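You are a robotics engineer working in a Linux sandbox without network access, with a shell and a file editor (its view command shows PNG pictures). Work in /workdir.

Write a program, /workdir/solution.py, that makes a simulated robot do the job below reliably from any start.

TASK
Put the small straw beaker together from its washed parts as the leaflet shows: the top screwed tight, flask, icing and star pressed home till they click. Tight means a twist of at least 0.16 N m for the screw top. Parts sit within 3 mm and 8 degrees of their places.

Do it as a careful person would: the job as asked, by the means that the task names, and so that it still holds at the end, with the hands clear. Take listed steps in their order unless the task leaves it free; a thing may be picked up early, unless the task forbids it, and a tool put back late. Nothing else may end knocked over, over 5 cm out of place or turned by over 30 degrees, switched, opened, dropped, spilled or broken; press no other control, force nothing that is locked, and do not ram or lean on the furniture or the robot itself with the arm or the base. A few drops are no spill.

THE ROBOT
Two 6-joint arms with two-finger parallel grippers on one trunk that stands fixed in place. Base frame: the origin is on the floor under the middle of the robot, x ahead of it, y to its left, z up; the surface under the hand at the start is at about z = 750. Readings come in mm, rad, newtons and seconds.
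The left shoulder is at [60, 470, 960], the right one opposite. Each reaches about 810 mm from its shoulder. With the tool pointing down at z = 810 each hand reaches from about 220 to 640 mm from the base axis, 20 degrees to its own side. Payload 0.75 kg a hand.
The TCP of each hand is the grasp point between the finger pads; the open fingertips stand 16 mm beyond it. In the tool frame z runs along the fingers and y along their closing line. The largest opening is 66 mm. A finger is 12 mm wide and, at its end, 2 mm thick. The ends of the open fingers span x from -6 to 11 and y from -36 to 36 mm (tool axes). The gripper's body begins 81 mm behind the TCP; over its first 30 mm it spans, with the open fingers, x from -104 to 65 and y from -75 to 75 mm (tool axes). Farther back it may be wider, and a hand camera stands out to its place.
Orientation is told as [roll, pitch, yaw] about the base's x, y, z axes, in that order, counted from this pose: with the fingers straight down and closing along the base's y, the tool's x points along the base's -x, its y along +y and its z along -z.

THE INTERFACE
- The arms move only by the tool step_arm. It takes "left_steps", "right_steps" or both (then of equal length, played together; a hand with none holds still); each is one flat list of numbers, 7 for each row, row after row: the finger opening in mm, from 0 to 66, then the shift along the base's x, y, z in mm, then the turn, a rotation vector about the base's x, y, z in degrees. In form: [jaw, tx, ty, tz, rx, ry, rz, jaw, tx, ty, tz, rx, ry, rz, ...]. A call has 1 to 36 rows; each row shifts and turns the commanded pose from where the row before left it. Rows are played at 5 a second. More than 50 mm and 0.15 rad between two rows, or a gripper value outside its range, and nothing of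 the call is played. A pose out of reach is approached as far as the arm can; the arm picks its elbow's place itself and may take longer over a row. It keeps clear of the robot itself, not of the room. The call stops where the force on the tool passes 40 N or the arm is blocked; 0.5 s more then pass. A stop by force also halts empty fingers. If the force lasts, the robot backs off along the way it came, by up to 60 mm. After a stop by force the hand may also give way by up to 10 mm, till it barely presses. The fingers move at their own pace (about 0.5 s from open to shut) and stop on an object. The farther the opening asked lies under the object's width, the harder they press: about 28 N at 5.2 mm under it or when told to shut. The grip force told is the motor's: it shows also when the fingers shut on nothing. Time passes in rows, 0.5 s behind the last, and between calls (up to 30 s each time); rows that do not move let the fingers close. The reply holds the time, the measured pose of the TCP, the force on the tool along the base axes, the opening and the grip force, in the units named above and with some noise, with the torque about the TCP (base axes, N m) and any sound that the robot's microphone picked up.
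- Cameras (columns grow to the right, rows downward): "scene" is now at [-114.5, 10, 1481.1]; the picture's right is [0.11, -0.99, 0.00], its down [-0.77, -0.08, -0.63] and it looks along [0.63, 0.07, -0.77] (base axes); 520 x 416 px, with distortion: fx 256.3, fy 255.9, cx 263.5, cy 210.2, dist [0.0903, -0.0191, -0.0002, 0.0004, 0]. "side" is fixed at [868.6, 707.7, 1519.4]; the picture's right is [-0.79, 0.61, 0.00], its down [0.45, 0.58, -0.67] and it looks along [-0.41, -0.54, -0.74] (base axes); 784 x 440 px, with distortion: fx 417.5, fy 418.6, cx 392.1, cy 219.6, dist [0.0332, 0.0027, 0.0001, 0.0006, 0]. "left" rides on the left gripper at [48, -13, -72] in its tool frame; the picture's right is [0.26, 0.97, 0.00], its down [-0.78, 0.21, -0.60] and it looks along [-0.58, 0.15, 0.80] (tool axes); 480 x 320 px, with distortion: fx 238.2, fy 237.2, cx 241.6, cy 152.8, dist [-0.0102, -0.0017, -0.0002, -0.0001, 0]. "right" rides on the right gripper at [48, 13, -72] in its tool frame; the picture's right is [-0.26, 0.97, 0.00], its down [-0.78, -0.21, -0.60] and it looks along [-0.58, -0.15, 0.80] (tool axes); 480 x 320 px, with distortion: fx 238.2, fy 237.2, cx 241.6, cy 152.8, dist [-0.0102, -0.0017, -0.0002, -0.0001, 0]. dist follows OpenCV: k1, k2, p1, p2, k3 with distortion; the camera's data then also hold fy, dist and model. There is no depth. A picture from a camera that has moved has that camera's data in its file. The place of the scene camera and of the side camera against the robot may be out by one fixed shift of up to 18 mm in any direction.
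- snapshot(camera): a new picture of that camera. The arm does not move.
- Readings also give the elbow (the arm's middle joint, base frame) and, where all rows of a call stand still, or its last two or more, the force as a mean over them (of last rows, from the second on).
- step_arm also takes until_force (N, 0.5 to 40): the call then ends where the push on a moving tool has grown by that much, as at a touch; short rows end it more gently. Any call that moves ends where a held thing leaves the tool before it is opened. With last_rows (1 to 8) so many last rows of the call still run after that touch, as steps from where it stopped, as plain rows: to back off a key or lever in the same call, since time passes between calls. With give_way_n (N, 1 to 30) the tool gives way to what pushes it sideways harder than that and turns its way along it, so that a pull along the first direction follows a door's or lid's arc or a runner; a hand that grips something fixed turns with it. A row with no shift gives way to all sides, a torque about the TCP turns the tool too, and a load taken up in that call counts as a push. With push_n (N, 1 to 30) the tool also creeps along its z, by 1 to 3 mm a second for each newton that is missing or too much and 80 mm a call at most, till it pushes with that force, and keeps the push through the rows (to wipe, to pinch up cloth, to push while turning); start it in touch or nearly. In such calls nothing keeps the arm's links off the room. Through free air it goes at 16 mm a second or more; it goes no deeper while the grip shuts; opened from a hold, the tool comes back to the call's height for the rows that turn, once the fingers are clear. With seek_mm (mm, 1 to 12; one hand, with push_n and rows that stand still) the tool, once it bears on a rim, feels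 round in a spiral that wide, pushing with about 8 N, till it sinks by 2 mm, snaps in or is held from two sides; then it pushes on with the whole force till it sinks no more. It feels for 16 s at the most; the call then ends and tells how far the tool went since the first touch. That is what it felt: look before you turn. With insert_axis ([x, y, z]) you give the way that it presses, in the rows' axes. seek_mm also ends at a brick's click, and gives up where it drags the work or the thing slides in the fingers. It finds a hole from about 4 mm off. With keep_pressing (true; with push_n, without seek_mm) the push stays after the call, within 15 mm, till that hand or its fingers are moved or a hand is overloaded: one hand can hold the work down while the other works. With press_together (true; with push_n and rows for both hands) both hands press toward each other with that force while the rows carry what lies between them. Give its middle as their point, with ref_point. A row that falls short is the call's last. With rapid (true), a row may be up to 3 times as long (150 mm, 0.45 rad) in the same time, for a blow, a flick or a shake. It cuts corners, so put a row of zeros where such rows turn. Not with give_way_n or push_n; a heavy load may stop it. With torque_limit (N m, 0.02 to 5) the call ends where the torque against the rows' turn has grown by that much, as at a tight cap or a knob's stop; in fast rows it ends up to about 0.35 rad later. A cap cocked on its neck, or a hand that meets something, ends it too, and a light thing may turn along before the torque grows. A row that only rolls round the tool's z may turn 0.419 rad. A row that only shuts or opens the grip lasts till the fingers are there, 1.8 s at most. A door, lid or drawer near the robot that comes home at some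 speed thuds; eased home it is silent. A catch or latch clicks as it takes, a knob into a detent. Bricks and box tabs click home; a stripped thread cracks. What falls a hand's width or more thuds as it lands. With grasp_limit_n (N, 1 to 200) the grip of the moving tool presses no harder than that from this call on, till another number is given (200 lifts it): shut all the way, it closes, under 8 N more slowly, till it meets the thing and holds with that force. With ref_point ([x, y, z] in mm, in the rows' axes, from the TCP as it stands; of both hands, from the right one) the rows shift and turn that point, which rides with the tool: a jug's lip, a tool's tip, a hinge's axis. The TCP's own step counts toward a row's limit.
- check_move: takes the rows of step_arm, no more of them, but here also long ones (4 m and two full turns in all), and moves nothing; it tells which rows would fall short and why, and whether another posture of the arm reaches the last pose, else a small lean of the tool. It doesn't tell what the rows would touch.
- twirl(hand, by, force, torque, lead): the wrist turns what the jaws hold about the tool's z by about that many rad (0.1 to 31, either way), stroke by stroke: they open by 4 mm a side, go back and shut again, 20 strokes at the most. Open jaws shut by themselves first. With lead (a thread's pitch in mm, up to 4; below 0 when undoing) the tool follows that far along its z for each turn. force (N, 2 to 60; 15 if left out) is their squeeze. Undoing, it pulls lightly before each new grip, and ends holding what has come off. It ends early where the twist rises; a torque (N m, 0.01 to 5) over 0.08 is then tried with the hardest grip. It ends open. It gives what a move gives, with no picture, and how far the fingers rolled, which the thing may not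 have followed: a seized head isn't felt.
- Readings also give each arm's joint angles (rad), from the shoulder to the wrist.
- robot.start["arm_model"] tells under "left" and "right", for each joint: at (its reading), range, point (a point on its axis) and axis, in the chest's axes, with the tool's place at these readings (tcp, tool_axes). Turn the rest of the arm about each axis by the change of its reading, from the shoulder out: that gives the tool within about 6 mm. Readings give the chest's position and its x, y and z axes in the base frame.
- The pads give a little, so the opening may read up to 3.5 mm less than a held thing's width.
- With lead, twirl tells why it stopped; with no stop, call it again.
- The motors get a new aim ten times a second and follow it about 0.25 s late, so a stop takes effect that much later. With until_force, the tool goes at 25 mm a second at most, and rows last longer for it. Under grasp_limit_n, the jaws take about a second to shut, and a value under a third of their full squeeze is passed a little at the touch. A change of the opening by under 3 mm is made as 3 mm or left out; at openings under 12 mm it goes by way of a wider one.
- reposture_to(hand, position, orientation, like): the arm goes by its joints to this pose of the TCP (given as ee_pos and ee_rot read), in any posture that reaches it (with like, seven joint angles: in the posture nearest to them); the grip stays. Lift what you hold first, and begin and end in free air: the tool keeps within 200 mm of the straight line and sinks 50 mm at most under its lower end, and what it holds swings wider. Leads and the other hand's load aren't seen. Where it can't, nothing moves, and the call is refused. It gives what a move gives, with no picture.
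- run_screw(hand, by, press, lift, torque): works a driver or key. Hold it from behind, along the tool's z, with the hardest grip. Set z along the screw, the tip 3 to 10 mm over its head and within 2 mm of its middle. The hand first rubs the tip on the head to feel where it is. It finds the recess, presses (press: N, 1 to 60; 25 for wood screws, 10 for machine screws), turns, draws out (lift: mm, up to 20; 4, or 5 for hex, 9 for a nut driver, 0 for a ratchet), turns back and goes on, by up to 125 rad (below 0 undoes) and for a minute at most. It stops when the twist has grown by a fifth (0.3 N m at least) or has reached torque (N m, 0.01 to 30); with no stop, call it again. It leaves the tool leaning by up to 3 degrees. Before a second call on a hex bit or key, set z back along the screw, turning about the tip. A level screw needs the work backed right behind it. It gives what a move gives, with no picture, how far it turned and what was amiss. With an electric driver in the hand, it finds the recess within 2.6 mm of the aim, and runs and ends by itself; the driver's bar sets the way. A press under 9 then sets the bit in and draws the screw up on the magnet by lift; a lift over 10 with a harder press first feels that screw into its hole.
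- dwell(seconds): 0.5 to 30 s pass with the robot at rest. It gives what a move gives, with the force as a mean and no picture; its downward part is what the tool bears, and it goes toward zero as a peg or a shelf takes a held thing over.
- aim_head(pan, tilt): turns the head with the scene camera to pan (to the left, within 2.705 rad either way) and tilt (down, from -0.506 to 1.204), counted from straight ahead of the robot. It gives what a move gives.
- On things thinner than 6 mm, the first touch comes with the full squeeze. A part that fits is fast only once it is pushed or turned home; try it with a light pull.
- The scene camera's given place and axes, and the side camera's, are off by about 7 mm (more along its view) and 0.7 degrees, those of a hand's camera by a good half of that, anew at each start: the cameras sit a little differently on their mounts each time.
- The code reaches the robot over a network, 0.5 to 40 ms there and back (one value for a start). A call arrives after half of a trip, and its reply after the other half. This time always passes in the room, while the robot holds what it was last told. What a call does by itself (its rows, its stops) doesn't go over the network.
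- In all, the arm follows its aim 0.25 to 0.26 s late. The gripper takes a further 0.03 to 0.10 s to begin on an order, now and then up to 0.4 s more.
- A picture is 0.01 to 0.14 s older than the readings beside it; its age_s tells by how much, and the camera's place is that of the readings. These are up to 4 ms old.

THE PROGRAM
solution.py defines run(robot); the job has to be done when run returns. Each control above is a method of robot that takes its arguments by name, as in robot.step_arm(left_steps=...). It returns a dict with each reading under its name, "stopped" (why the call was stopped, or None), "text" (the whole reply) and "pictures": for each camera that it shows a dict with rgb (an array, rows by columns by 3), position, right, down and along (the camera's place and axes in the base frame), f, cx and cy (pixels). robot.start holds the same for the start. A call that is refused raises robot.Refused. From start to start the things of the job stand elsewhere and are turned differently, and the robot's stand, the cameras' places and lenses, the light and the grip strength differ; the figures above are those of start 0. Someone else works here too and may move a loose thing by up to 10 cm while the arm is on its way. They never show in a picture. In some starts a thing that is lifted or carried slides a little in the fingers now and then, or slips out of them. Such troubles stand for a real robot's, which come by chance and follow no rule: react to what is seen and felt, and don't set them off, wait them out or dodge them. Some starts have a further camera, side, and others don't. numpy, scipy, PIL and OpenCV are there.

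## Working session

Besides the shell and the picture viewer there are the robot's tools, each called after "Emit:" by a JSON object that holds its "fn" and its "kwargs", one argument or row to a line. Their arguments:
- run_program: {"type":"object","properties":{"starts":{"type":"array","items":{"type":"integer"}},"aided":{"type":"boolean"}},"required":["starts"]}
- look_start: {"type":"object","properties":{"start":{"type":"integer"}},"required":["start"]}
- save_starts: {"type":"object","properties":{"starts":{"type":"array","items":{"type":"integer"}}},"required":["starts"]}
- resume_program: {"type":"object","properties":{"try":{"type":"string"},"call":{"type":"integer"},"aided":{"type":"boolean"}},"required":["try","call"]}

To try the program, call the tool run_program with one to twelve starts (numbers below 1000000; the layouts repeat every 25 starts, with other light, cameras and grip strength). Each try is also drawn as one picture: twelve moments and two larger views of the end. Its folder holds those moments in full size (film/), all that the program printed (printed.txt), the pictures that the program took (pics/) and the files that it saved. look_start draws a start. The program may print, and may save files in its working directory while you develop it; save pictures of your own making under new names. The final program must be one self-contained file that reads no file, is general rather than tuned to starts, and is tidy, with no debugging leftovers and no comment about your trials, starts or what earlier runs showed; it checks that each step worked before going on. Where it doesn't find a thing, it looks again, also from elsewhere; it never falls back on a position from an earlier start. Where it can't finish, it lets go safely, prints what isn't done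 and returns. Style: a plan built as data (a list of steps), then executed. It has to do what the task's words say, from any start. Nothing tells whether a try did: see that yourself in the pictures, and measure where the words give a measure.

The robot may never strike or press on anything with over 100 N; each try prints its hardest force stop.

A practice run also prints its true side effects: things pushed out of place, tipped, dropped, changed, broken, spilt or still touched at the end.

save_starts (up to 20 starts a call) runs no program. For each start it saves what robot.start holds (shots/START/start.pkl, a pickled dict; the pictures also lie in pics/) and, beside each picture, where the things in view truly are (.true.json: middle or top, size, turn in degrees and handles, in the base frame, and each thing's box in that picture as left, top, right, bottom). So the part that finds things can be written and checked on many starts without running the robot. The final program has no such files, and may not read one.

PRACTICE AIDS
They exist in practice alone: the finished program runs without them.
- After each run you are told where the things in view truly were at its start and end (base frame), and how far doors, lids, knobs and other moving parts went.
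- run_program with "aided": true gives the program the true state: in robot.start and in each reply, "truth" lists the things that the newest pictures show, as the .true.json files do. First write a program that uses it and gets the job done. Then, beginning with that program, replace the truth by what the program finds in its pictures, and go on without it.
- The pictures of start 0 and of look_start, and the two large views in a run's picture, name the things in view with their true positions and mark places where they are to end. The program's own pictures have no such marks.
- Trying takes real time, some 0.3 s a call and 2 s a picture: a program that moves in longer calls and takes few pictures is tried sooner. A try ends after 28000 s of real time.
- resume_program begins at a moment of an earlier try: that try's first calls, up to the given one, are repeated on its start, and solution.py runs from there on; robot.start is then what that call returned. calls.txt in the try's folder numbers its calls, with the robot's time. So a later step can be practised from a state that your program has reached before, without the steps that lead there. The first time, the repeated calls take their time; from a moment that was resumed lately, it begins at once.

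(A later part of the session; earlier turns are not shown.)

```bash
cd /workdir; cat src/b_parts.py
```

```text
# ---------------------------------------------------------------- the things of the job


@dataclass
class Grip:
    """Where the fingers meet a part: at a height, aside along its x and across along its y, with their tips depth beyond.

    They close across its axis, from any of the spins round it and leans from it (in degrees), unless canted about its y.
    closing moves the point along the closing line, to take a wall; corner moves it across the fingertip.
    Where the part is thin, they feel for what it lies on.
    """
    height: float
    width: float
    depth: float
    squeeze: float
    spins: tuple = tuple(range(0, 360, 10))
    aside: float = 0.0
    across: float = 0.0
    closing: float = 0.0
    leans: tuple = tuple(range(-170, 181, 10))
    corner: float = 0.0
    cant: float = 0.0
    thin: bool = False
    cost: float = 0.0

    @property
    def pad(self):
        return np.array([FINGER_MIDDLE + self.corner, 0, FINGER_TIP - self.depth])


@dataclass
class Part:
    """A thing's shape about its own axis, z, and how it looks, lies and may be held.

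    grips are good for fitting it, shifting ones only for moving it about on the table, ends for swinging it
    round its axis, and the crown for pressing it down.
    """
    name: str
    mesh: Mesh
    colour: complex = None
    stands_out: callable = None
    rests: tuple = (0,)
    grips: tuple = ()
    shifting: tuple = ()
    ends: tuple = ()
    crown: Grip = None
    symmetry: float = 0.0
    clear: bool = False
    soft: bool = False
    rim: tuple = None
    trusted: callable = lambda points: np.ones(len(points), bool)

    def __post_init__(self):
        self.cloud = self.mesh.cloud(max(2.0, self.mesh.radius / 30))
        self.sparse = self.mesh.cloud(max(5.0, self.mesh.radius / 9))


def chroma(rgb):
    """Hue and saturation as one complex number."""
    red, green, blue = np.moveaxis(np.asarray(rgb, np.float32), -1, 0)
    light = (red + green + blue) / 3 + 15
    return (red - (green + blue) / 2) / light + 0.866j * (green - blue) / light


def brightness(rgb):
    return np.log(rgb.sum(-1) + 30)


def darkness(rgb):
    return -brightness(rgb)


def blueness(rgb):
    return 2.5 * (np.log(rgb[..., 2] + 15) - np.log(rgb[..., 0] + 15))


def finger_mesh(side):
    sections = [(17.8, -1.6, 8.4, 0, 1.5), (-32, -19.1, 18.2, 4.6, 23.3), (-44, -29, 29, 5, 28), (-58, -29, 29, 5, 28)]
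    return Mesh(skin([[(back, side * inner, z), (front, side * inner, z), (front, side * outer, z),
                       (back, side * outer, z)] for z, back, front, inner, outer in sections]))


def collar_mesh():
    handle = np.array([(30, 1), (49.5, -0.3), (56.2, -6.5), (61.8, -26), (61.4, -32.2), (54.8, -46.8), (50.5, -56)])
    return Mesh(ring(21.5, 28, 0, 4.8), tube(handle, 4.2), tube(handle * [-1, 1], 4.2))


def icing_mesh():
    angles = np.arange(40) * np.pi / 20
    profile = [(4, 0, 0), (24.4, 0, 0.6), (26.2, 1.9, 0.6), (26.2, 9, 0.6), (21.7, 14.8, 0.4), (10, 17, 0), (4, 17.5, 0)]
    return Mesh(skin([np.c_[(r + wave * np.cos(8 * angles))[:, None] * np.c_[np.cos(angles), np.sin(angles)],
                            np.full(40, z)] for r, z, wave in profile], closed=True))


def star_mesh():
    angles, radii = np.arange(10) * np.pi / 5, np.tile([20, 12.1], 5)
    faces = [np.c_[radii * np.sin(angles), np.full(10, y), 37.5 + radii * np.cos(angles)] for y in (-5.3, 5.3)]
    return Mesh(skin(faces), ring(4.2, 7.5, 0, 26.6))


def board_mesh():
    return Mesh(box((-130, -75, 0), (130, 75, 8)), ring(4.5, 8, 7, 55, (95, 45)),
                box((-101, -64, 7), (-89, -16, 22)), lathe([(15, 21), (15, 26.5)], False, (-95, -40)),
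                box((-41, -46, 7), (36, -34, 22)), lathe([(8, 21), (8, 26.5)], False, (-25, -40)),
                lathe([(23, 7), (23, 76), (20, 76), (20, 82)], False, (-35, 35)),
                lathe([(3, 7), (3, 28)], False, (95, -40), 12))


def leaflet_mesh():
    return Mesh(skin([[(x, 0, 0), (x, 147, 265), (x, 149, 264), (x, 2, 0)] for x in (-210, 210)]))


def crown(height, opening, spins=Grip.spins):
    """Fingertips that far apart, just over a face at that height that they can press on."""
    return Grip(height + 3, opening, 0, 0, spins, leans=(0, 10, 20, 30))


FINE = tuple(range(-175, 181, 5))
ALONG, ACROSS, NEARLY_ACROSS = (90, 270), (0, 180), (0, 15, 30, 150, 165, 180, 195, 210, 330, 345)
PARTS = {part.name: part for part in [
    Part("boot", Mesh(lathe([(28, 0), (32, 0), (36, 35.3), (28, 35.3)])), stands_out=brightness,
         grips=[Grip(28, 8, 6, 10, closing=31.5)], soft=True, rim=(32, 35.3)),
    Part("flask", Mesh(lathe([(25.8, 0), (25.8, 107.5), (20.3, 108.6), (20.3, 133), (17.5, 133), (17.5, 113)], False)),
         stands_out=blueness, rests=(90, 0), grips=[Grip(75, 52, 12, 40), Grip(92, 52, 12, 40, cost=1)],
         shifting=[Grip(height, 52, 12, 40, cost=1) for height in (20, 50)], crown=crown(133, 36.5), clear=True),
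    Part("band", Mesh(ring(27, 30, 0, 31.6)), chroma((170, 150, 25)), rests=(0, 90),
         grips=[Grip(29, 3, 3, 20, closing=28.5)], crown=crown(31.6, 55)),
    Part("collar", collar_mesh(), chroma((215, 115, 160)), rests=(0, 68, 180), symmetry=np.pi,
         grips=[Grip(2.4, 56, 5, 15, NEARLY_ACROSS), Grip(2.4, 56, 5, 20, (45, 60, 120, 135, 225, 240, 300, 315), cost=1)],
         shifting=[Grip(height, 8.4, depth, 25, spins, side * aside, cost=5 - depth / 2) for side in (-1, 1) for depth in (6, 3)
                   for height, aside, spins in ((-29, 61.6, range(0, 360, 20)), (0.2, 42, ACROSS))],
         crown=crown(4.8, 47, NEARLY_ACROSS)),
    Part("sieve", Mesh(lathe([(14.6, 0), (16.1, 2.8), (16.1, 95.8), (20.4, 95.8), (20.4, 97.6), (16.3, 97.6),
                              (16.3, 101), (14.4, 101), (14.4, 80)], False)),
         chroma((190, 45, 40)), rests=(0, 87, 180), grips=[Grip(96.7, 41, 3, 12)], crown=crown(97.6, 35),
         shifting=[Grip(height, 32, 5, 12, leans=range(50, 131, 10), cost=2) for height in (15, 45, 70)]),
    Part("seal", Mesh(ring(16.9, 20.4, 0, 4.8)), chroma((45, 100, 185)),
         grips=[Grip(8.2, 3.5, 0, 200, spins, closing=19.3, leans=(30,), corner=4.1, cost=cost)
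                for spins, cost in (((-8, 0, 8, 172, 180, 188), 0), (Grip.spins, 6))]),
    Part("top", Mesh(lathe([(22, 0), (27.1, 0), (27.1, 27.4), (8.8, 27.4), (8.8, 39), (4, 39), (4, 24), (22, 24)])),
         chroma((135, 75, 42)), rests=(0, 90, 155), grips=[Grip(17, 54, 8, 20)]),
    Part("straw", Mesh(lathe([(3.5, 0), (3.5, 106.5), (7.3, 106.5), (7.3, 109.7), (3.5, 109.7), (3.5, 139)],
                             False, sides=20)),
         chroma((180, 100, 22)), rests=(88,), crown=crown(109.7, 10), soft=True,
         grips=[Grip(126, 7, 5, 8), Grip(126, 7, 2, 8, cost=1), Grip(126, 7, 0, 8, cost=3)],
         shifting=[Grip(height, 7, depth, 8, leans=range(60, 121, 10), thin=True, cost=3 - depth)
                   for height in (15, 40, 65, 90) for depth in (2, 0)]),
    Part("loop", Mesh(ring(10, 15, 0, 4.2), ring(11, 15, 0, 4.2, (48, 0)), box((12, -5, 0.01), (35.5, 5, 4.19))),
         chroma((135, 90, 190)), symmetry=2 * np.pi, crown=crown(4.2, 23, ACROSS), soft=True,
         grips=[Grip(2.1, 30, 4, 10, ACROSS, aside=48), Grip(2.6, 30, 1.4, 1, ACROSS, aside=48, thin=True, cost=8)],
         ends=[Grip(2.1, 30, 8, 5, NEARLY_ACROSS, aside=48)]),
    Part("icing", icing_mesh(), chroma((110, 190, 175)), rests=(0, 180), symmetry=np.pi / 4,
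         grips=[Grip(5.5, 52, 3.5, 40), Grip(6.2, 52, 2.4, 40, cost=1), Grip(6.6, 52, 1.2, 40, cost=3)], crown=crown(17.2, 16)),
    Part("star", star_mesh(), chroma((215, 115, 160)), rests=(93,), symmetry=np.pi,
         grips=[Grip(42, 40, depth, 40, ALONG, cost=(3 - depth) / 2) for depth in (3, 1.5, 0)], crown=crown(55.6, 19, ALONG),
         ends=[Grip(42, 10.6, 10, 8, ACROSS)],
         shifting=[Grip(height, width, depth, 20, ALONG, leans=FINE, cant=cant, cost=2.5 - depth / 2 + dearer)
                   for height, width, cants, dearer in ((38, 40, range(-40, 41, 10), 0), (38, 40, (-57, -50, 50, 57), 1),
                                                        (11, 15, [0], 0), (29, 58, range(70, 111, 10), 1))
                   for cant in cants for depth in (2.5, 0)]),
    Part("board", board_mesh(), stands_out=brightness, symmetry=2 * np.pi, shifting=[Grip(62, 46, 12, 40, aside=-35, across=35)]),
    Part("leaflet", leaflet_mesh(), stands_out=brightness, symmetry=2 * np.pi),
]}
BOARD_HALF, BOARD_THICKNESS = np.array([130, 75]), 8
ON_BOARD = {"seal": frame((-95, -40, 22)), "loop": frame((-25, -40, 22)), "straw": frame((95, 45, 8))}

FINGER_TIP, FINGER_MIDDLE = 17.8, 3.4
HAND_BOXES = np.array([[(-37, -75, -125), (37, 75, -81)], [(30, -35, -115), (65, 35, -78)],
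                       [(-105, -35, -190), (0, 35, -86)], [(-35, -40, -235), (35, 40, -111)]], float)
HAND_PIECES = {side: Part("finger", finger_mesh(side), stands_out=darkness, trusted=lambda points: points[:, 2] > -20)
               for side in (-1, 1)}
HAND_PIECES[0] = Part("gripper", Mesh(*(box(*corners) for corners in HAND_BOXES)))
```

```bash
cd /workdir; sed -n 1,420p src/g_job.py
```

```text
# ---------------------------------------------------------------- the plan


@dataclass
class Step:
    """A part goes down onto another one, or onto the table.

    gate is its height over that one where the two meet, within how well it has to be aimed there, seat
    where it ends, leeway how much higher it may be seen, slides how far over the seat the fingers leave it.
    It has to point along the in_line parts. One that overhangs may tip over a brink, that far from the axis,
    till the next part holds it down. Squashed by more than that share, it is let go at the gate to spring open.
    """
    part: str
    onto: str = None
    gate: float = 0.0
    within: float = 0.45
    seat: float = 0.0
    leeway: float = 2.0
    slides: float = 0.0
    finish: str = None
    in_line: tuple = ()
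    brink: float = 0.0
    squash: float = 1.0


@dataclass
class Alignment:
    """A part that is free to swing round the beaker's axis is checked against others, and brought in line with them."""
    part: str
    in_line: tuple


PLAN = [
    Step("boot", leeway=6),
    Step("flask", "boot", gate=35.3, within=0.8, seat=5, finish="click"),
    Step("band", "flask", gate=108, seat=30.3, slides=70),
    Step("collar", "flask", gate=133, seat=110),
    Step("sieve", "flask", gate=134, within=0.6, seat=38.8, slides=13),
    Step("seal", "sieve", gate=101, seat=97.6, leeway=1.3, slides=2, finish="square"),
    Step("top", "seal", gate=4.8, within=0.6, seat=-18.4, slides=6, finish="screw"),
    Step("straw", "top", gate=39, seat=-67.5),
    Step("loop", "top", gate=39, seat=27.4, in_line=("collar",), brink=27, squash=0.12),
    Step("icing", "straw", gate=125, seat=100, finish="click"),
    Step("star", "straw", gate=139, seat=119, finish="click", in_line=("collar",)),
    Alignment("star", ("collar",)),
    Alignment("loop", ("collar", "star")),
]
ATTEMPTS = 7


# ---------------------------------------------------------------- the table and what is on it

SURVEY = {  # x, y, z of the hand, and the heading and lean of its fingers in degrees
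    "left": [(360, 140, 980, -60, 30), (240, 220, 1020, -20, 0), (470, 220, 980, 40, 30), (510, 300, 1020, 60, 0),
             (510, 540, 1020, -60, 0), (240, 620, 1020, -20, 0)],
    "right": [(280, -60, 1020, 80, 0), (440, -140, 1020, -40, 0), (480, -140, 980, 40, 30), (510, -300, 1020, 60, 0),
              (240, -460, 980, 80, 30), (300, -360, 990, -10, 15)]}
STANDING = (6, 6, 1.0, 0.7 * DEG, 0.7 * DEG, 0.1 * DEG)
SEATED = (0.6, 0.6, 0.4, 0.2 * DEG, 0.2 * DEG, 4 * DEG)
FRESH = (3, 3, 4, 3 * DEG, 3 * DEG, 6 * DEG)
LESS_SURE = (7, 7, 7, 3, 3, 3)


def around(point, radius):
    return np.maximum(point[:2] - radius, WHOLE_TABLE[0]), np.minimum(point[:2] + radius, WHOLE_TABLE[1])


def reaches(spots):
    """How far the spots are from the nearer shoulder, and from the farther one."""
    return np.sort([np.linalg.norm((spots - SHOULDER[hand])[:, :2], axis=1) for hand in HANDS], axis=0)


def steadied(body, before):
    """The body's pose; a round one is spun back about its axis to how it was taken to lie before."""
    pose = body.pose
    if body.part.symmetry:
        return pose
    return frame(pose[:3, 3], swing(before[:3, 2], pose[:3, 2]) @ before[:3, :3])


class Bench:
    """Knows where the things are, looks at them and gets the arms about between them."""

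    def __init__(self, robot):
        self.rig = Rig(robot)
        self.arms = list(self.rig.arms.values())
        self.things, self.last_seen, self.built = {}, {}, {}
        self.rounds = itertools.count()

    def other(self, arm):
        return self.rig.arms[OTHER[arm.hand]]

    def free_arms(self):
        return [arm for arm in self.arms if arm.held is None and not arm.steadying]

    def clouds(self, *without):
        return [apply(body.pose, body.part.cloud) for name, body in self.things.items() if name not in without]

    def lose(self, name):
        self.last_seen[name] = self.things.pop(name).pose

    def park(self, arm):
        self.travel(arm, PARKED[arm.hand])

    def make_way(self, arm, *goals):
        """Parks the other arm if it is near any of the arm's goals."""
        other = self.other(arm)
        room = Room([other.cloud()])
        if other in self.free_arms() and min(room.gap(arm, goal, OPEN, arm.load) for goal in goals) < 18:
            self.park(other)

    def travel(self, arm, goal):
        if strain(goal) == np.inf:
            raise Setback(f"the {arm.hand} arm cannot reach there")
        if arm.astray:
            arm.settle()
        other, parking = self.other(arm), goal is PARKED[arm.hand]
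        if not parking:
            self.make_way(arm, goal)
        path = arm.route(goal, Room([*self.clouds(), other.cloud()]))
        if path is None and other in self.free_arms() and not parking:
            self.park(other)
            path = arm.route(goal, Room([*self.clouds(), other.cloud()]))
        if path is None:
            raise Setback(f"the {arm.hand} arm finds no free way")
        arm.follow([joints - JOINT_SAG for joints in path], pace=40 if arm.held is None else 30, rest=2)

    def look_round(self):
        """Views of the whole table; each further round takes them from somewhat different places."""
        varied = next(self.rounds)
        views, random = [], np.random.default_rng(varied)
        for arm in self.free_arms():
            arm.jaw = OPEN
            for station in SURVEY[arm.hand]:
                for attempt in range(30):
                    x, y, z, yaw, lean = station + random.normal(size=5) * [40, 40, 15, 35, 8] * (varied + attempt > 0)
                    joints = arm.solve(frame((x, y, z), tool_rotation(yaw * DEG, lean * DEG)))
                    if strain(joints) < np.inf and z > 960 and Room(self.clouds()).gap(arm, joints, OPEN) > 24:
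                        self.travel(arm, joints)
                        views.append(self.rig.view(arm.hand))
                        break
        return views

    def look_at(self, arm, point, elevation, distances=(180, 220, 270, 330), keep_clear=()):
        """Two views of a point, from different sides."""
        views, arm.jaw = [], OPEN
        if self.other(arm) in self.free_arms() and np.linalg.norm(self.other(arm).pose[:3, 3] - point) < 220:
            self.park(self.other(arm))
        room = Room([*self.clouds(), self.other(arm).cloud(), *keep_clear])
        for joints in two_vantages(arm, point, room, elevation, distances):
            self.travel(arm, joints)
            views.append(self.rig.view(arm.hand))
            views[-1].spread *= LESS_SURE
        return views

    def glance(self, arm):
        """A view from each hand as it stands; the given one's is the surer."""
        views = [self.rig.view(each.hand) for each in (arm, self.other(arm))]
        views[1].spread *= LESS_SURE
        return views

    def nearest_free_arm(self, point):
        return min(self.free_arms(), key=lambda arm: np.linalg.norm(SHOULDER[arm.hand] - point))

    def survey(self):
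        """Looks over the whole table, finds the things and calibrates the arms on them."""
        for arm in self.arms:
            arm.settle()
        views = []
        for _ in range(3):
            views += self.look_round()
            self.things = find_things(views)
            if len(self.things) == len(PARTS):
                break

    def board_at(self, pose):
        """The board and what lies on it, as they are once it has been moved to that pose."""
        board = inverse(self.things["board"].pose)
        poses = {name: board @ body.pose for name, body in self.things.items() if name not in self.built}
        return {name: Body(PARTS[name], pose @ own) for name, own in poses.items() if (np.abs(own[:2, 3]) < BOARD_HALF).all()}

    def follow_board(self, views):
        """Notes where the loose board has got to, if the views show that."""
        board, others = self.things.get("board"), self.things.values()
        still = fitted(views, board.anew(RACKED), others, (5, 3, 2)) if board else 1
        if still > 0.7:
            return
        guesses = [Body(board.part, shifted(board.pose, 12 * way)) for way in (0 * X, X, -X, Y, -Y)]
        guesses += filter(None, [len(views) > 2 and still < 0.3 and locate_board(views)])
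        merits = [fitted(views, guess, others) - min(np.linalg.norm(guess.centre - board.centre) / 200, 0.1) for guess in guesses]
        if max(merits) > max(still + 0.06, 0.5):
            self.things.update(self.board_at(guesses[np.argmax(merits)].pose))
            note(f"  board moved from {board.centre.round()} to {self.things['board'].centre.round()} true {DBG['truth'].get('board', {}).get('centre')}")  #dbg

    def identify(self, views, name, area):
        """Looks for a loose or racked part in the views, and notes where it is."""
        self.follow_board(views)
        racked = name in ON_BOARD and "board" in self.things and locate_racked(views, name, self.things)
        body = racked or locate(views, PARTS[name], self.things, area)
        if body:
            self.things[name] = body
        return body

    def look_for(self, name):
        """Looks for a part round where it was last, and then all over the table; tells whether it was found."""
        views = []
        if name in self.last_seen:
            point = apply(self.last_seen[name], PARTS[name].mesh.centre) * [1, 1, 0] + (TABLE + 20) * Z
            views = self.look_at(self.nearest_free_arm(point), point, 60, (280, 330, 380))
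            if views and self.identify(views, name, around(point, 190)):
                return True
        for _ in range(2):
            views += self.look_round()
            if self.identify(views, name, WHOLE_TABLE):
                return True
        return False

    def measure(self, views, bodies):
        matches = refine(views, bodies, [*self.things.values(), *(arm.held for arm in self.arms if arm.held)])
        sketch(self, views, matches, bodies)  #dbg
        return matches

    def measure_beaker(self, views, *fresh):
        """Measures the beaker as a whole, with parts just put on it and whatever the hands hold; again if it has shifted.

        Gives the share of the outline that was borne out for the beaker and for each of the parts.
        """
        before, held = dict(self.things), [arm.held for arm in self.arms]
        for _ in range(3):
            shift = (self.things["boot"].pose - before["boot"].pose)[:3, 3] * [1, 1, 0]
            self.things.update({name: Body(PARTS[name], shifted(before[name].pose, shift)) for name in (*self.built, *fresh)})
            for arm, body in zip(self.arms, held):
                arm.held = body and body.anew(HELD)
            seen = self.fit_beaker(views, fresh)
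            if np.linalg.norm(self.things["boot"].x[:2]) < 3:
                break
        return seen

    def fit_beaker(self, views, fresh):
        before = self.things["boot"].pose
        for view in views:
            view.x[:] = 0
        boot = Body(PARTS["boot"], frame(before[:3, 3] * [1, 1, 0] + TABLE * Z), STANDING)
        stand = inverse(frame(before[:3, 3], swing(Z, before[:3, 2])))
        for name in fresh:
            self.things[name] = Body(PARTS[name], stand @ self.things[name].pose, FRESH, base=boot)
        for name, height in self.built.items():
            seat = frame(height * Z, turn(heading(self.things[name].pose[:, 0]) * Z))
            self.things[name] = Body(PARTS[name], seat, SEATED, base=boot)
        self.things["boot"] = boot
        beaker = [self.things[name] for name in self.built]
        others = [*(arm.held for arm in self.arms if arm.held), *(self.things[name] for name in fresh)]
        matches = self.measure(views, [*others, *beaker])
        return {"beaker": support(matches, *beaker or others),
                **{body.part.name: support(matches, body) for body in [*beaker, *others]}}

    def trace_beaker(self, views):
        """Searches the views for the beaker within a hand's width of where it stood; tells whether it is there."""
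        before, random = dict(self.things), np.random.default_rng(0)
        foot = before["boot"].pose[:3, 3] * [1, 1, 0] + TABLE * Z
        known = {name: body for name, body in before.items() if name not in self.built}
        known.update({arm.hand: arm.held for arm in self.arms if arm.held})
        terms = []
        for name in [name for name in ("boot", "flask", "band", "collar", "top", "icing") if name in self.built]:
            points = random.permutation(apply(before[name].pose, PARTS[name].sparse) - foot)[:40]
            terms.append(([Evidence(view, PARTS[name], known.values()) for view in views], points, np.ones(len(points))))
        boot = locate(views, PARTS["boot"], known, around(foot, 130)) if len(terms) == 1 else None
        stand = boot.pose if boot else sweep(terms, (*(foot[:2] - 130), -np.pi / 2), (*(foot[:2] + 130), np.pi / 2))
        self.things.update({name: Body(PARTS[name], stand @ frame(-foot) @ before[name].pose) for name in self.built})
        agreed = self.measure_beaker(views)["beaker"]
        note(f"  traced beaker to {self.things['boot'].pose[:3, 3].round()} from {foot.round()} {agreed:.2f}")  #dbg
        if agreed < 0.5:
            self.things = before
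        return agreed >= 0.5

    def check_beaker(self, views, least=0.45):
        """Measures the beaker; if it is not where it was, looks for it farther afield and has the step taken anew."""
        before, held = dict(self.things), [arm.held for arm in self.arms]
        seen = self.measure_beaker(views)
        if seen["beaker"] >= least:
            return seen
        self.things, point = before, before["boot"].pose[:3, 3] + 50 * Z
        for arm, body in zip(self.arms, held):
            arm.held = body
        found = self.trace_beaker(views)
        for arm in self.free_arms():
            found = found or self.trace_beaker(self.look_at(arm, point, 40, (300, 350, 400)))
        for arm, body in zip(self.arms, held):
            arm.held = body
        raise Setback("the beaker has been moved" if found else "the beaker is not seen standing")

    def look_before(self, arm, name):
        """Measures the part before the hand, or looks for it nearby; gives it, or None if it is not in view."""
        views, seen = [self.rig.view(arm.hand)], self.things[name].anew(LOOSE)
        agreed = support(self.measure(views, [seen]), seen)
        unmoved = agreed > 0.38 and np.linalg.norm(seen.x[:2]) < 4
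        if not (unmoved and name in ON_BOARD):
            self.follow_board(views)
        if unmoved or agreed > 0.55:
            self.things[name] = Body(seen.part, steadied(seen, seen.home))
            return seen
        self.lose(name)
        return self.identify(views, name, around(seen.centre, 130))

    def look_in_hand(self, arm, views=()):
        """Measures how the part sits in the fingers, where it may have swivelled, slid or given way."""
        views, held, pad = views or [self.rig.view(arm.hand)], arm.held, arm.hold.grip.pad
        squashes = {held.x[6], 0.08, 0.16, 0.24} if held.part.soft else {0}
        best = (-1, None)
        slips = itertools.product(range(-36, 37, 12), (0, 5, -4, 10, -9))
        for swivel, slide in sorted(slips, key=lambda slip: abs(slip[0]) + 2 * abs(slip[1])):
            moved = frame(pad + slide * Z, turn(swivel * DEG * Y)) @ frame(-pad) @ held.pose
            for squash in squashes:
                guess = Body(held.part, moved, HELD, arm.hand, squash)
                merit = support(refine(views, [guess], []), guess) - abs(swivel) / 300
                best = max(best, (merit, guess), key=lambda pair: pair[0])
            if best[0] > 0.75 - abs(swivel) / 300:
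                break
        arm.held = best[1].anew(HELD)
        if support(self.measure(views, [arm.held]), arm.held) < 0.3:
            arm.held = held
            if abs(arm.posture.width - arm.hold.grip.width) > 6 or arm.posture.width < 1:
                raise Slip(f"the {held.part.name} is not in the fingers", arm)

    def free_spots(self, name, room, xs, ys):
        """Points on the table with their distances from other things, where that is more than room."""
        spots = np.array([(x, y, TABLE) for x in range(*xs, 10) for y in range(*ys, 10)])
        gaps = cKDTree(Room(self.clouds(name)).points[:, :2]).query(spots[:, :2])[0]
        return spots[gaps > room], gaps[gaps > room]

    def building_spots(self):
        """Free spots that both hands reach, best first, as (cost, point)."""
        spots, gaps = self.free_spots("boot", 46, (300, 460), (-160, 220))
        near, far = reaches(spots)
        costs = (np.maximum(100 - gaps, 0) / 18) ** 2 + (np.maximum(far - 530, 0) / 28) ** 2
        return [(costs[k], spots[k]) for k in np.argsort(costs) if near[k] < 550]

    def spare_poses(self, part):
        """The ways to lay a part on a free spot: to the left, in the middle, to the right, or where both hands reach."""
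        spots, gaps = self.free_spots(part.name, part.mesh.radius + 15, (300, 560), (-300, 560))
        cramped = np.maximum(part.mesh.radius + 70 - gaps, 0)
        costs = [8 * cramped + np.linalg.norm(spots[:, :2] - (400, 280 * side), axis=1) for side in (1, 0, -1)]
        costs.append(cramped + reaches(spots)[1])
        return [shifted(resting(part, tilt, yaw * DEG, 0), spots[k]) for k in {cost.argmin() for cost in costs if len(cost)}
                for tilt in part.rests for yaw in range(0, 360, 30)]


# ---------------------------------------------------------------- handling the parts

HOVER = 16.0
PINCH, SLIDE, SEAL_BORE = 4.7, 1.0, 16.9
HOPS = 4
ASKEW = 10 * DEG
SCREWING_HEIGHT, PITCH, TIGHT = 30.0, 3.0, 0.28
STROKES, ROLL_RANGE = 7, 2.65
STEADYING = [Grip(height, 52, 12, 40) for height in (80, 86)]
AWKWARD = 14.0
BOARD_DRAW = 30.0
COCKED = 17 * DEG
IN_LINE, LONGEST_SWING = 4.5 * DEG, 14 * DEG


class Job(Bench):
    """Carries out the steps of the plan."""

    def __init__(self, robot):
        super().__init__(robot)
        self.tight, self.presses, self.board_drawn, self.setback = False, 0, False, None

    def places(self, step):
        """The poses that the step's part may end in, with their costs, and how high it has to come in."""
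        if step.onto is None:
            return [(cost, frame(spot, turn(yaw * DEG * Z))) for cost, spot in self.building_spots()[:3]
                    for yaw in range(0, 360, 20)], 40
        onto = self.things[step.onto].pose
        seat = apply(onto, step.gate * Z) + (step.seat + step.slides - step.gate) * Z
        peak = max(apply(self.things[name].pose, PARTS[name].mesh.vertices)[:, 2].max() for name in self.built)
        if step.part == "collar":
            yaws = [(abs(off) / 8, (line + off) * DEG) for line in (0, 180) for off in (0, -15, 15, -30, 30)]
        elif step.in_line:
            handles = heading(self.things[step.in_line[0]].pose[:, 0])
            handles += dbg_yaw(step)  #dbg
            yaws = [(abs(off) / 2.5, handles + (line + off) * DEG) for line in (0, 180) for off in (0, -15, 15, -30, 30)]
        else:
            yaws = [(0, yaw * DEG) for yaw in range(0, 360, 10)]
        return [(cost, frame(seat, turn(yaw * Z))) for cost, yaw in yaws], peak - seat[2] + HOVER

    def stopovers(self, name, places=None, rise=0):
        """Poses on the table from which a part can be taken again, to one of the places if given, with what that costs."""
        part, others = PARTS[name], self.clouds(name)
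        placing = placer(part, places, rise, others) if places else lambda arm, hold: (0, None)
        moves = [(best_grasp(self.arms, Body(part, pose), part.grips, others, placing), pose) for pose in self.spare_poses(part)]
        return [(move.cost, pose) for move, pose in moves if move]

    def shift(self, name, stopovers, *without, brushing=0.0):
        """The best grasp that takes a part to one of the stopovers, or None; brushing counts the things that much less tall."""
        body = self.things[name]
        others = [cloud - brushing * (cloud - TABLE) * Z for cloud in self.clouds(name, *without)]
        grips = [*body.part.grips, *body.part.shifting]
        move = best_grasp(self.arms, body, grips, others, placer(body.part, stopovers, 30, others), upright=0)
        return move and replace(move, stopovers=stopovers)

    def draw_board_aside(self, step, stopovers):
        """Once in the job, slides the board a little by its post if that lets a hand at the step's part; tells whether it did."""
        if "board" not in self.things or self.board_drawn:
            return False
        before, board = dict(self.things), self.things["board"]
        move = best_grasp(self.arms, board, board.part.shifting, self.clouds("board"), upright=0)
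        for angle in (180, 135, 225, 90, 270, 0) if move else ():
            way = turn(angle * DEG * Z) @ X
            moved = self.board_at(shifted(board.pose, BOARD_DRAW * way))
            self.things.update(moved)
            cloud = apply(moved["board"].pose, board.part.cloud)
            helps = Room(self.clouds(*moved)).tree.query(cloud)[0].min() > 8 and self.shift(step.part, stopovers)
            self.things.update(before)
            if helps:
                break
        else:
```

```bash
cd /workdir; sed -n 420,720p src/g_job.py
```

```text
        else:
            return False
        arm, self.board_drawn = move.arm, True
        note(f"pick board {arm.hand} cost {move.cost:.1f} lean {move.hold.lean} way {way.round(1)}")  #dbg
        arm.jaw = OPEN
        self.travel(arm, arm.solve(backed_off(board.pose @ inverse(move.hold.pose), 60)))
        self.follow_board([self.rig.view(arm.hand)])
        self.close_on(arm, self.things["board"].pose @ inverse(move.hold.pose), move)
        held = inverse(arm.pose) @ self.things["board"].pose
        arm.glide(shifted(arm.pose, BOARD_DRAW * way), way, move.hold.grip.pad, within=3, pace=6, feel=15)
        drawn = (arm.pose @ held - self.things["board"].pose)[:3, 3] * [1, 1, 0]
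        self.things.update(self.board_at(shifted(self.things["board"].pose, drawn)))
        arm.set_jaw(OPEN)
        arm.back_away()
        self.follow_board(self.glance(arm))
        return True

    def choose_move(self, step):
        """The grasp for the step's part: straight to its place or, failing a good one, to a better lie on the table.

        If there is neither, a part or the board is got out of its way, or at last a grasp with less room to spare is taken.
        """
        body, others = self.things[step.part], self.clouds(step.part)
        places, rise = self.places(step)
        move = best_grasp(self.arms, body, body.part.grips, others, placer(body.part, places, rise, others))
        if move and move.cost < AWKWARD:
            return move
        stopovers = self.stopovers(step.part, places, rise)
        detour = self.shift(step.part, stopovers)
        if detour or move:
            return detour if move is None or detour and detour.cost < move.cost - 2 else move
        loose = [name for name, thing in self.things.items() if thing.part.grips and name not in (step.part, *self.built)]
        for name in sorted(loose, key=lambda name: np.linalg.norm(self.things[name].centre - body.centre))[:3]:
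            if self.shift(step.part, stopovers, name):
                away = [(cost, pose) for cost, pose in self.stopovers(name) if np.linalg.norm(pose[:3, 3] - body.centre) > 220]
                move = self.shift(name, away)
                if move:
                    return move
        if self.draw_board_aside(step, stopovers):
            return self.choose_move(step)
        for brushing in (0.08, 0.16):
            move = self.shift(step.part, stopovers, brushing=brushing)
            if move:
                return move
        self.lose(step.part)
        raise Setback(f"no hand can take the {step.part} to its place")

    def approach(self, step):
        """Brings a hand before the part to be taken next and measures it there; gives the move and the pose to shut in."""
        for _ in range(4):
            move = self.choose_move(step)
            arm, name = move.arm, move.part.name
            before = self.things[name].pose
            tool = before @ inverse(move.hold.pose)
            note(f"pick {name} {arm.hand} cost {move.cost:.1f} direct {not move.stopovers} lean {move.hold.lean} open {move.opening} tool z {tool[:3, 2].round(2)} q {np.degrees(arm.solve(tool)).round()}")  #dbg
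            self.make_way(arm, arm.solve(tool))
            arm.jaw = OPEN
            self.travel(arm, arm.solve(backed_off(tool, 60)))
            seen = self.look_before(arm, name)
            if seen:
                now = steadied(seen, before) @ inverse(move.hold.pose)
                if np.linalg.norm((now - tool)[:3, 3]) < 15 and np.linalg.norm(twist_between(tool, now)) < 0.25:
                    return move, now
            elif not self.look_for(name):
                break
        raise Setback(f"the {step.part} is not found where it was seen")

    def close_on(self, arm, tool, move):
        """Goes the last stretch to a grasp and shuts the fingers."""
        grip, way = move.hold.grip, way_in(tool)
        arm.jaw = move.opening
        arm.glide(backed_off(tool, grip.depth + 14), way, grip.pad, within=0.9)
        if arm.glide(tool, way, grip.pad, within=1.2, pace=6) > 3:
            raise Setback("the fingers met something on their way")
        if grip.thin and apply(tool, grip.pad)[2] < TABLE + BOARD_THICKNESS + 8:
            arm.glide(shifted(tool, -6 * Z), -Z, grip.pad, within=1.5, pace=1.5, feel=3)
        arm.set_jaw(0, grip.squeeze)
        note(f" shut {arm.posture.width} force {self.rig.reading[arm.hand + '_gripper_force']} at {arm.miss(tool, grip.pad, way)[:2]}")  #dbg
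        if not max(0.65 * grip.width - 2, 0.8) < arm.posture.width < grip.width + 6:
            raise Setback("the fingers missed")

    def widen_gap(self, arm, astride, pad):
        """Pushes the seal against its peg from behind, which doubles the gap on the other side."""
        arm.jaw = 49
        arm.glide(shifted(astride, 9 * Z), -Z, pad, within=1.2)
        arm.glide(astride, -Z, pad, within=1.5, pace=5)
        arm.glide(shifted(astride, 6.6 * astride[:3, 1]), astride[:3, 1], pad, within=1.5, pace=3, feel=3)
        peek(self, arm.hand, 'pushed')  #dbg
        arm.set_jaw(57)
        arm.glide(shifted(arm.pose, 11 * Z), Z, pad, within=3, pace=8)

    def slide_into_gap(self, arm, goal, pad):
        """Sets the inner fingertip down on the peg's edge and slides it outward till it sinks; tells whether it did."""
        outward = unit(goal[:3, 1] * [1, 1, 0])
        landing = shifted(goal, -SLIDE * outward)
        arm.glide(shifted(landing, 4.5 * Z), -Z, pad, within=0.6, pace=2)
        arm.glide(landing, -Z, pad, within=1.2, pace=1.5, feel=3.5)
        for pulls in range(16):
            ahead, aside, _ = arm.miss(goal, pad, -Z)
            note(f"   slide ahead {ahead:.1f} out {-aside @ outward:.1f} side {np.cross(aside, outward)[2]:.1f} push {arm.force[2] - arm.drag:.1f} pull {arm.force @ outward:.1f}")  #dbg
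            if ahead < 0.7 or aside @ outward < -2:
                break
            arm.nudge(pad, 1.2 * outward - 0.5 * Z * (arm.force[2] < arm.drag + 1.5))
        arm.nudge(pad, -0.5 * pulls * outward)
        for _ in range(4):
            ahead, aside, _ = arm.miss(goal, pad, -Z)
            note(f"   sink ahead {ahead:.1f} out {-aside @ outward:.1f} side {np.cross(aside, outward)[2]:.1f} push {arm.force[2] - arm.drag:.1f} pull {arm.force @ outward:.1f}")  #dbg
            if ahead < 0.3:
                break
            arm.nudge(pad, -0.8 * Z)
        return ahead < 1.0

    def pinch(self, arm, tool, move):
        """Takes the seal by the top of its wall, with the corner of one fingertip inside it."""
        grip, outward, first = move.hold.grip, tool[:3, 1], self.things["seal"].centre
        deep = shifted(tool, -PINCH * Z)
        if first[2] > TABLE + ON_BOARD["seal"][2, 3] - 4:
            self.widen_gap(arm, shifted(deep, -grip.closing * outward), grip.pad)
        arm.jaw = 9
        for _ in range(2):
            arm.glide(shifted(deep, self.things["seal"].centre - first + 7 * Z), -Z, grip.pad, within=1.2)
            seen = self.things["seal"].anew(LOOSE)
            if support(self.measure([self.rig.view(arm.hand)], [seen]), seen) < 0.4:
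                break
            self.things["seal"] = Body(seen.part, steadied(seen, seen.home))
            goal = shifted(deep, seen.centre - first + (arm.posture.width / 2 + SEAL_BORE - grip.closing) * outward)
            sunk = self.slide_into_gap(arm, goal, grip.pad)
            note(f" pinch attempt {arm.miss(goal, grip.pad, -Z)[0]:.1f} out {-arm.miss(goal, grip.pad, -Z)[1] @ outward:.1f} w {arm.posture.width}"); peek(self, arm.hand, 'pinch')  #dbg
            if sunk:
                arm.set_jaw(0)
                note(f" pinched {arm.posture.width} at {arm.miss(goal, grip.pad, -Z)[:2]}")  #dbg
                break
            arm.glide(shifted(goal, 9 * Z), Z, grip.pad, within=2, pace=4)
        if not 1 < arm.posture.width < 5:
            raise Setback("the fingers missed")

    def pick(self, step):
        """Takes up the step's part, or one that is in its way; gives the move."""
        move, tool = self.approach(step)
        arm, part = move.arm, move.part
        (self.pinch if part.name == "seal" else self.close_on)(arm, tool, move)
        arm.held, arm.hold = Body(part, inverse(arm.pose) @ self.things.pop(part.name).pose, HELD, arm.hand), move.hold
        self.lift(arm)
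        self.rig.clicks = self.presses = 0
        self.look_in_hand(arm)
        return move

    def lift(self, arm):
        """Raises the held part straight up till it is off whatever it stands on or in; slowly if that is the beaker."""
        own, others = apply(arm.held_pose, arm.held.part.cloud), Room(self.clouds()).points
        within = cKDTree(own[:, :2]).query(others[:, :2], distance_upper_bound=8)[0] < 8
        height = np.clip(others[within, 2].max(initial=0) - own[:, 2].min() + 9, 14, 130)
        if self.built and np.linalg.norm((arm.held_pose - self.things["boot"].pose)[:2, 3]) < 8:
            arm.glide(shifted(arm.pose, height * Z), Z, arm.held.pose[:3, 3], within=1.5, pace=3, feel=18)
        else:
            arm.glide(shifted(arm.pose, height * Z), Z, arm.hold.grip.pad, within=4, pace=10, feel=18)
        arm.follow([arm.raised(arm.aim, 30)], pace=15, rest=1)

    def choose_place(self, arm, places, rise, margin=-2):
        hold = Hold(arm.hold.grip, arm.held.pose)
        return best_place(arm, arm.held.part, hold, places, rise, Room(self.clouds()), margin)[1]

    def set_down(self, arm, places=()):
        """Puts what the hand holds on the table: in the best of the places, or else anywhere free."""
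        place = self.choose_place(arm, places, 30)
        if place is None:
            place = self.choose_place(arm, [(0, pose) for pose in self.spare_poses(arm.held.part)], 30, -12)
        if place is None:
            raise Setback(f"the {arm.held.part.name} cannot be laid down as it is held")
        self.travel(arm, arm.solve(shifted(place, 45 * Z) @ inverse(arm.held.pose)))
        self.look_in_hand(arm)
        arm.glide(shifted(place, -1.5 * Z) @ inverse(arm.held.pose), -Z, arm.hold.grip.pad, within=3, pace=12, feel=5)
        self.let_go(arm, apply(arm.pose, arm.load)[:, 2].min() - TABLE)

    def let_go(self, arm, slides=0.0):
        """Opens the fingers where the part is and backs away from it."""
        body = Body(arm.held.part, shifted(arm.held_pose, -slides * Z))
        self.things[body.part.name], arm.held = body, None
        extras = (5,) if arm.hold.grip.corner else (5, 8, 14, 24)
        arm.set_jaw(best_opening(arm, arm.joints, arm.hold.grip.width, Room(self.clouds()), extras)[0])
        arm.back_away()

    def line_up(self, arm, step):
        """Measures the held part and the beaker together, from two sides with the free hand's camera."""
        onto = self.things[step.onto].pose
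        lowered = arm.cloud() - (arm.held_pose[2, 3] - onto[2, 3] - step.seat - step.slides) * Z
        views = self.look_at(self.other(arm), apply(onto, step.gate * Z) + 8 * Z, 26, keep_clear=[lowered])
        views.append(self.rig.view(arm.hand))
        held, seen = arm.held, self.check_beaker(views)
        for chosen in (views[-1:], views[:-1]):
            if seen[step.part] < 0.55:
                arm.held = held
                self.look_in_hand(arm, chosen)
                seen = self.measure_beaker(views)
        if seen[step.part] < 0.4:
            self.set_down(arm)
            raise Setback(f"the {step.part} could not be made out in the fingers")

    def work_down(self, arm, seated):
        """Lowers a part that is through its gate; where it catches, eases it up and tries a little to the side."""
        foot, aside = arm.held.pose[:3, 3], np.zeros(3)
        for hop in range(HOPS):
            left = arm.glide(shifted(seated, aside - Z), -Z, foot, within=2.5, pace=3.5, feel=3.5)
            note(f" hop attempt {hop}: {left:.1f}")  #dbg
            if left < 6 or hop == HOPS - 1:
                return
            peek(self, self.other(arm).hand, 'hop')  #dbg
            aside, drag = turn(2.4 * hop * Z) @ X, arm.drag
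            arm.glide(shifted(seated, aside + (left + 1.5) * Z), Z, foot, within=1.2, pace=2)
            arm.way, arm.drag = -Z, drag

    def insert(self, arm, step):
        """Brings the held part over the beaker and lowers it to its seat; gives the tool's pose for that."""
        places, rise = self.places(step)
        for over in (14, 0):
            place = self.choose_place(arm, places, rise + over - 14)
            if place is not None:
                break
        else:
            self.set_down(arm, self.stopovers(step.part, places, rise))
            raise Setback(f"the {step.part} sat too badly in the fingers")
        self.travel(arm, arm.solve(shifted(place, (rise + over + 1) * Z) @ inverse(arm.held.pose)))
        arm.glide(shifted(place, rise * Z) @ inverse(arm.held.pose), -Z, arm.held.pose[:3, 3], within=2)
        for _ in range(4):
            self.line_up(arm, step)
            places, rise = self.places(step)
            place = min((pose for _, pose in places), key=lambda pose: angle_between(pose[:3, 0], place[:3, 0]))
            if not step.in_line:
                place = frame(place[:3, 3], swing(arm.held_pose[:3, 2], Z) @ arm.held_pose[:3, :3])
            foot, seated = arm.held.pose[:3, 3], place @ inverse(arm.held.pose)
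            if np.linalg.norm(twist_between(arm.pose, seated)) > ASKEW:
                self.travel(arm, arm.solve(shifted(seated, rise * Z)))
                arm.glide(shifted(seated, rise * Z), -Z, foot, within=2)
                continue
            gate = apply(self.things[step.onto].pose, step.gate * Z)[2]
            if arm.hold.grip.closing:
                seated = shifted(seated, max(gate + 1.5 - apply(seated, hand_corners(0))[:, 2].min(), 0) * Z)
            if arm.held.x[6] > step.squash:
                seated = shifted(seated, (step.gate - step.seat) * Z)
            travel = max(gate - apply(seated, foot)[2], 0)
            seated = shifted(seated, dbg_offset(step))  #dbg
            arm.glide(shifted(seated, (travel + 3) * Z), -Z, foot, within=step.within, pace=10)
            arm.glide(shifted(seated, max(travel - 4, 0) * Z), -Z, foot, within=0.7 if step.slides else 1.5, pace=2, feel=5)
            left = arm.miss(seated, foot, -Z)[0]
            note(f" {step.part} attempt: {left:.1f} of {travel:.1f} left; {arm.miss(seated, foot, -Z)[1].round(1)}")  #dbg
            if left < max(travel - 2.5, 2):
                if travel > 8:
                    self.work_down(arm, seated)
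                return seated
            peek(self, self.other(arm).hand, 'in')  #dbg
            arm.glide(shifted(seated, (rise + 10) * Z), Z, foot, within=3, pace=8, feel=20)
            arm.glide(shifted(seated, rise * Z), -Z, foot, within=2)
        self.set_down(arm)
        raise Setback(f"the {step.part} did not go onto the {step.onto}")

    def put_on(self, step):
        """Gets the step's part from wherever it is into its place, and lets go of it."""
        arm = next((arm for arm in self.arms if arm.held), None)
        if arm and arm.held.part.name != step.part:
            self.set_down(arm)
            raise Setback("another part was still in the hand")
        for _ in range(4):
            if not (arm and arm.held):
                move = self.pick(step)
                arm = move.arm
                if move.stopovers:
                    self.set_down(arm, move.stopovers)
        if arm.held is None:
            raise Setback(f"the {step.part} still lies badly")
        if step.onto is None:
            self.set_down(arm, self.places(step)[0])
            return self.inspect(step, [self.rig.view(arm.hand)])
        seated = self.insert(arm, step)
        if step.finish == "click":
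            arm.press(seated, arm.held.pose[:3, 3], 26)
        self.let_go(arm, step.slides if step.finish != "screw" else 0)
        return self.inspect(step, self.glance(arm))

    # ---- checking and finishing

    def out_of_line(self, step):
        """How far the part is turned from each of those that it has to be in line with."""
        own, *others = (heading(self.things[name].pose[:, 0]) for name in (step.part, *step.in_line))
        return wrap(own - np.array(others), np.pi)

    def misfit(self, step):
        """How far the part is over its seat and off its axis, and by how many degrees it leans."""
        own = self.things[step.part].pose
        onto = self.things[step.onto].pose if step.onto else frame(own[:3, 3] * [1, 1, 0] + TABLE * Z)
        pose = inverse(onto) @ own
        level = min(step.gate - step.seat, PARTS[step.part].mesh.vertices[:, 2].max())
        return pose[2, 3] - step.seat, np.hypot(*apply(pose, level * Z)[:2]), angle_between(pose[:3, 2], Z) / DEG

    def threaded(self, step):
        """Whether the part is on the beaker's axis, if perhaps not yet all the way down."""
        if step.part not in self.things:
            return False
        high, off, lean = self.misfit(step)
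        if step.onto is None:
            spots, own = self.building_spots(), self.things[step.part].pose[:3, 3]
            return lean < 5 and any(cost < spots[0][0] + 0.5 and np.linalg.norm(spot - own) < 14 for cost, spot in spots)
```

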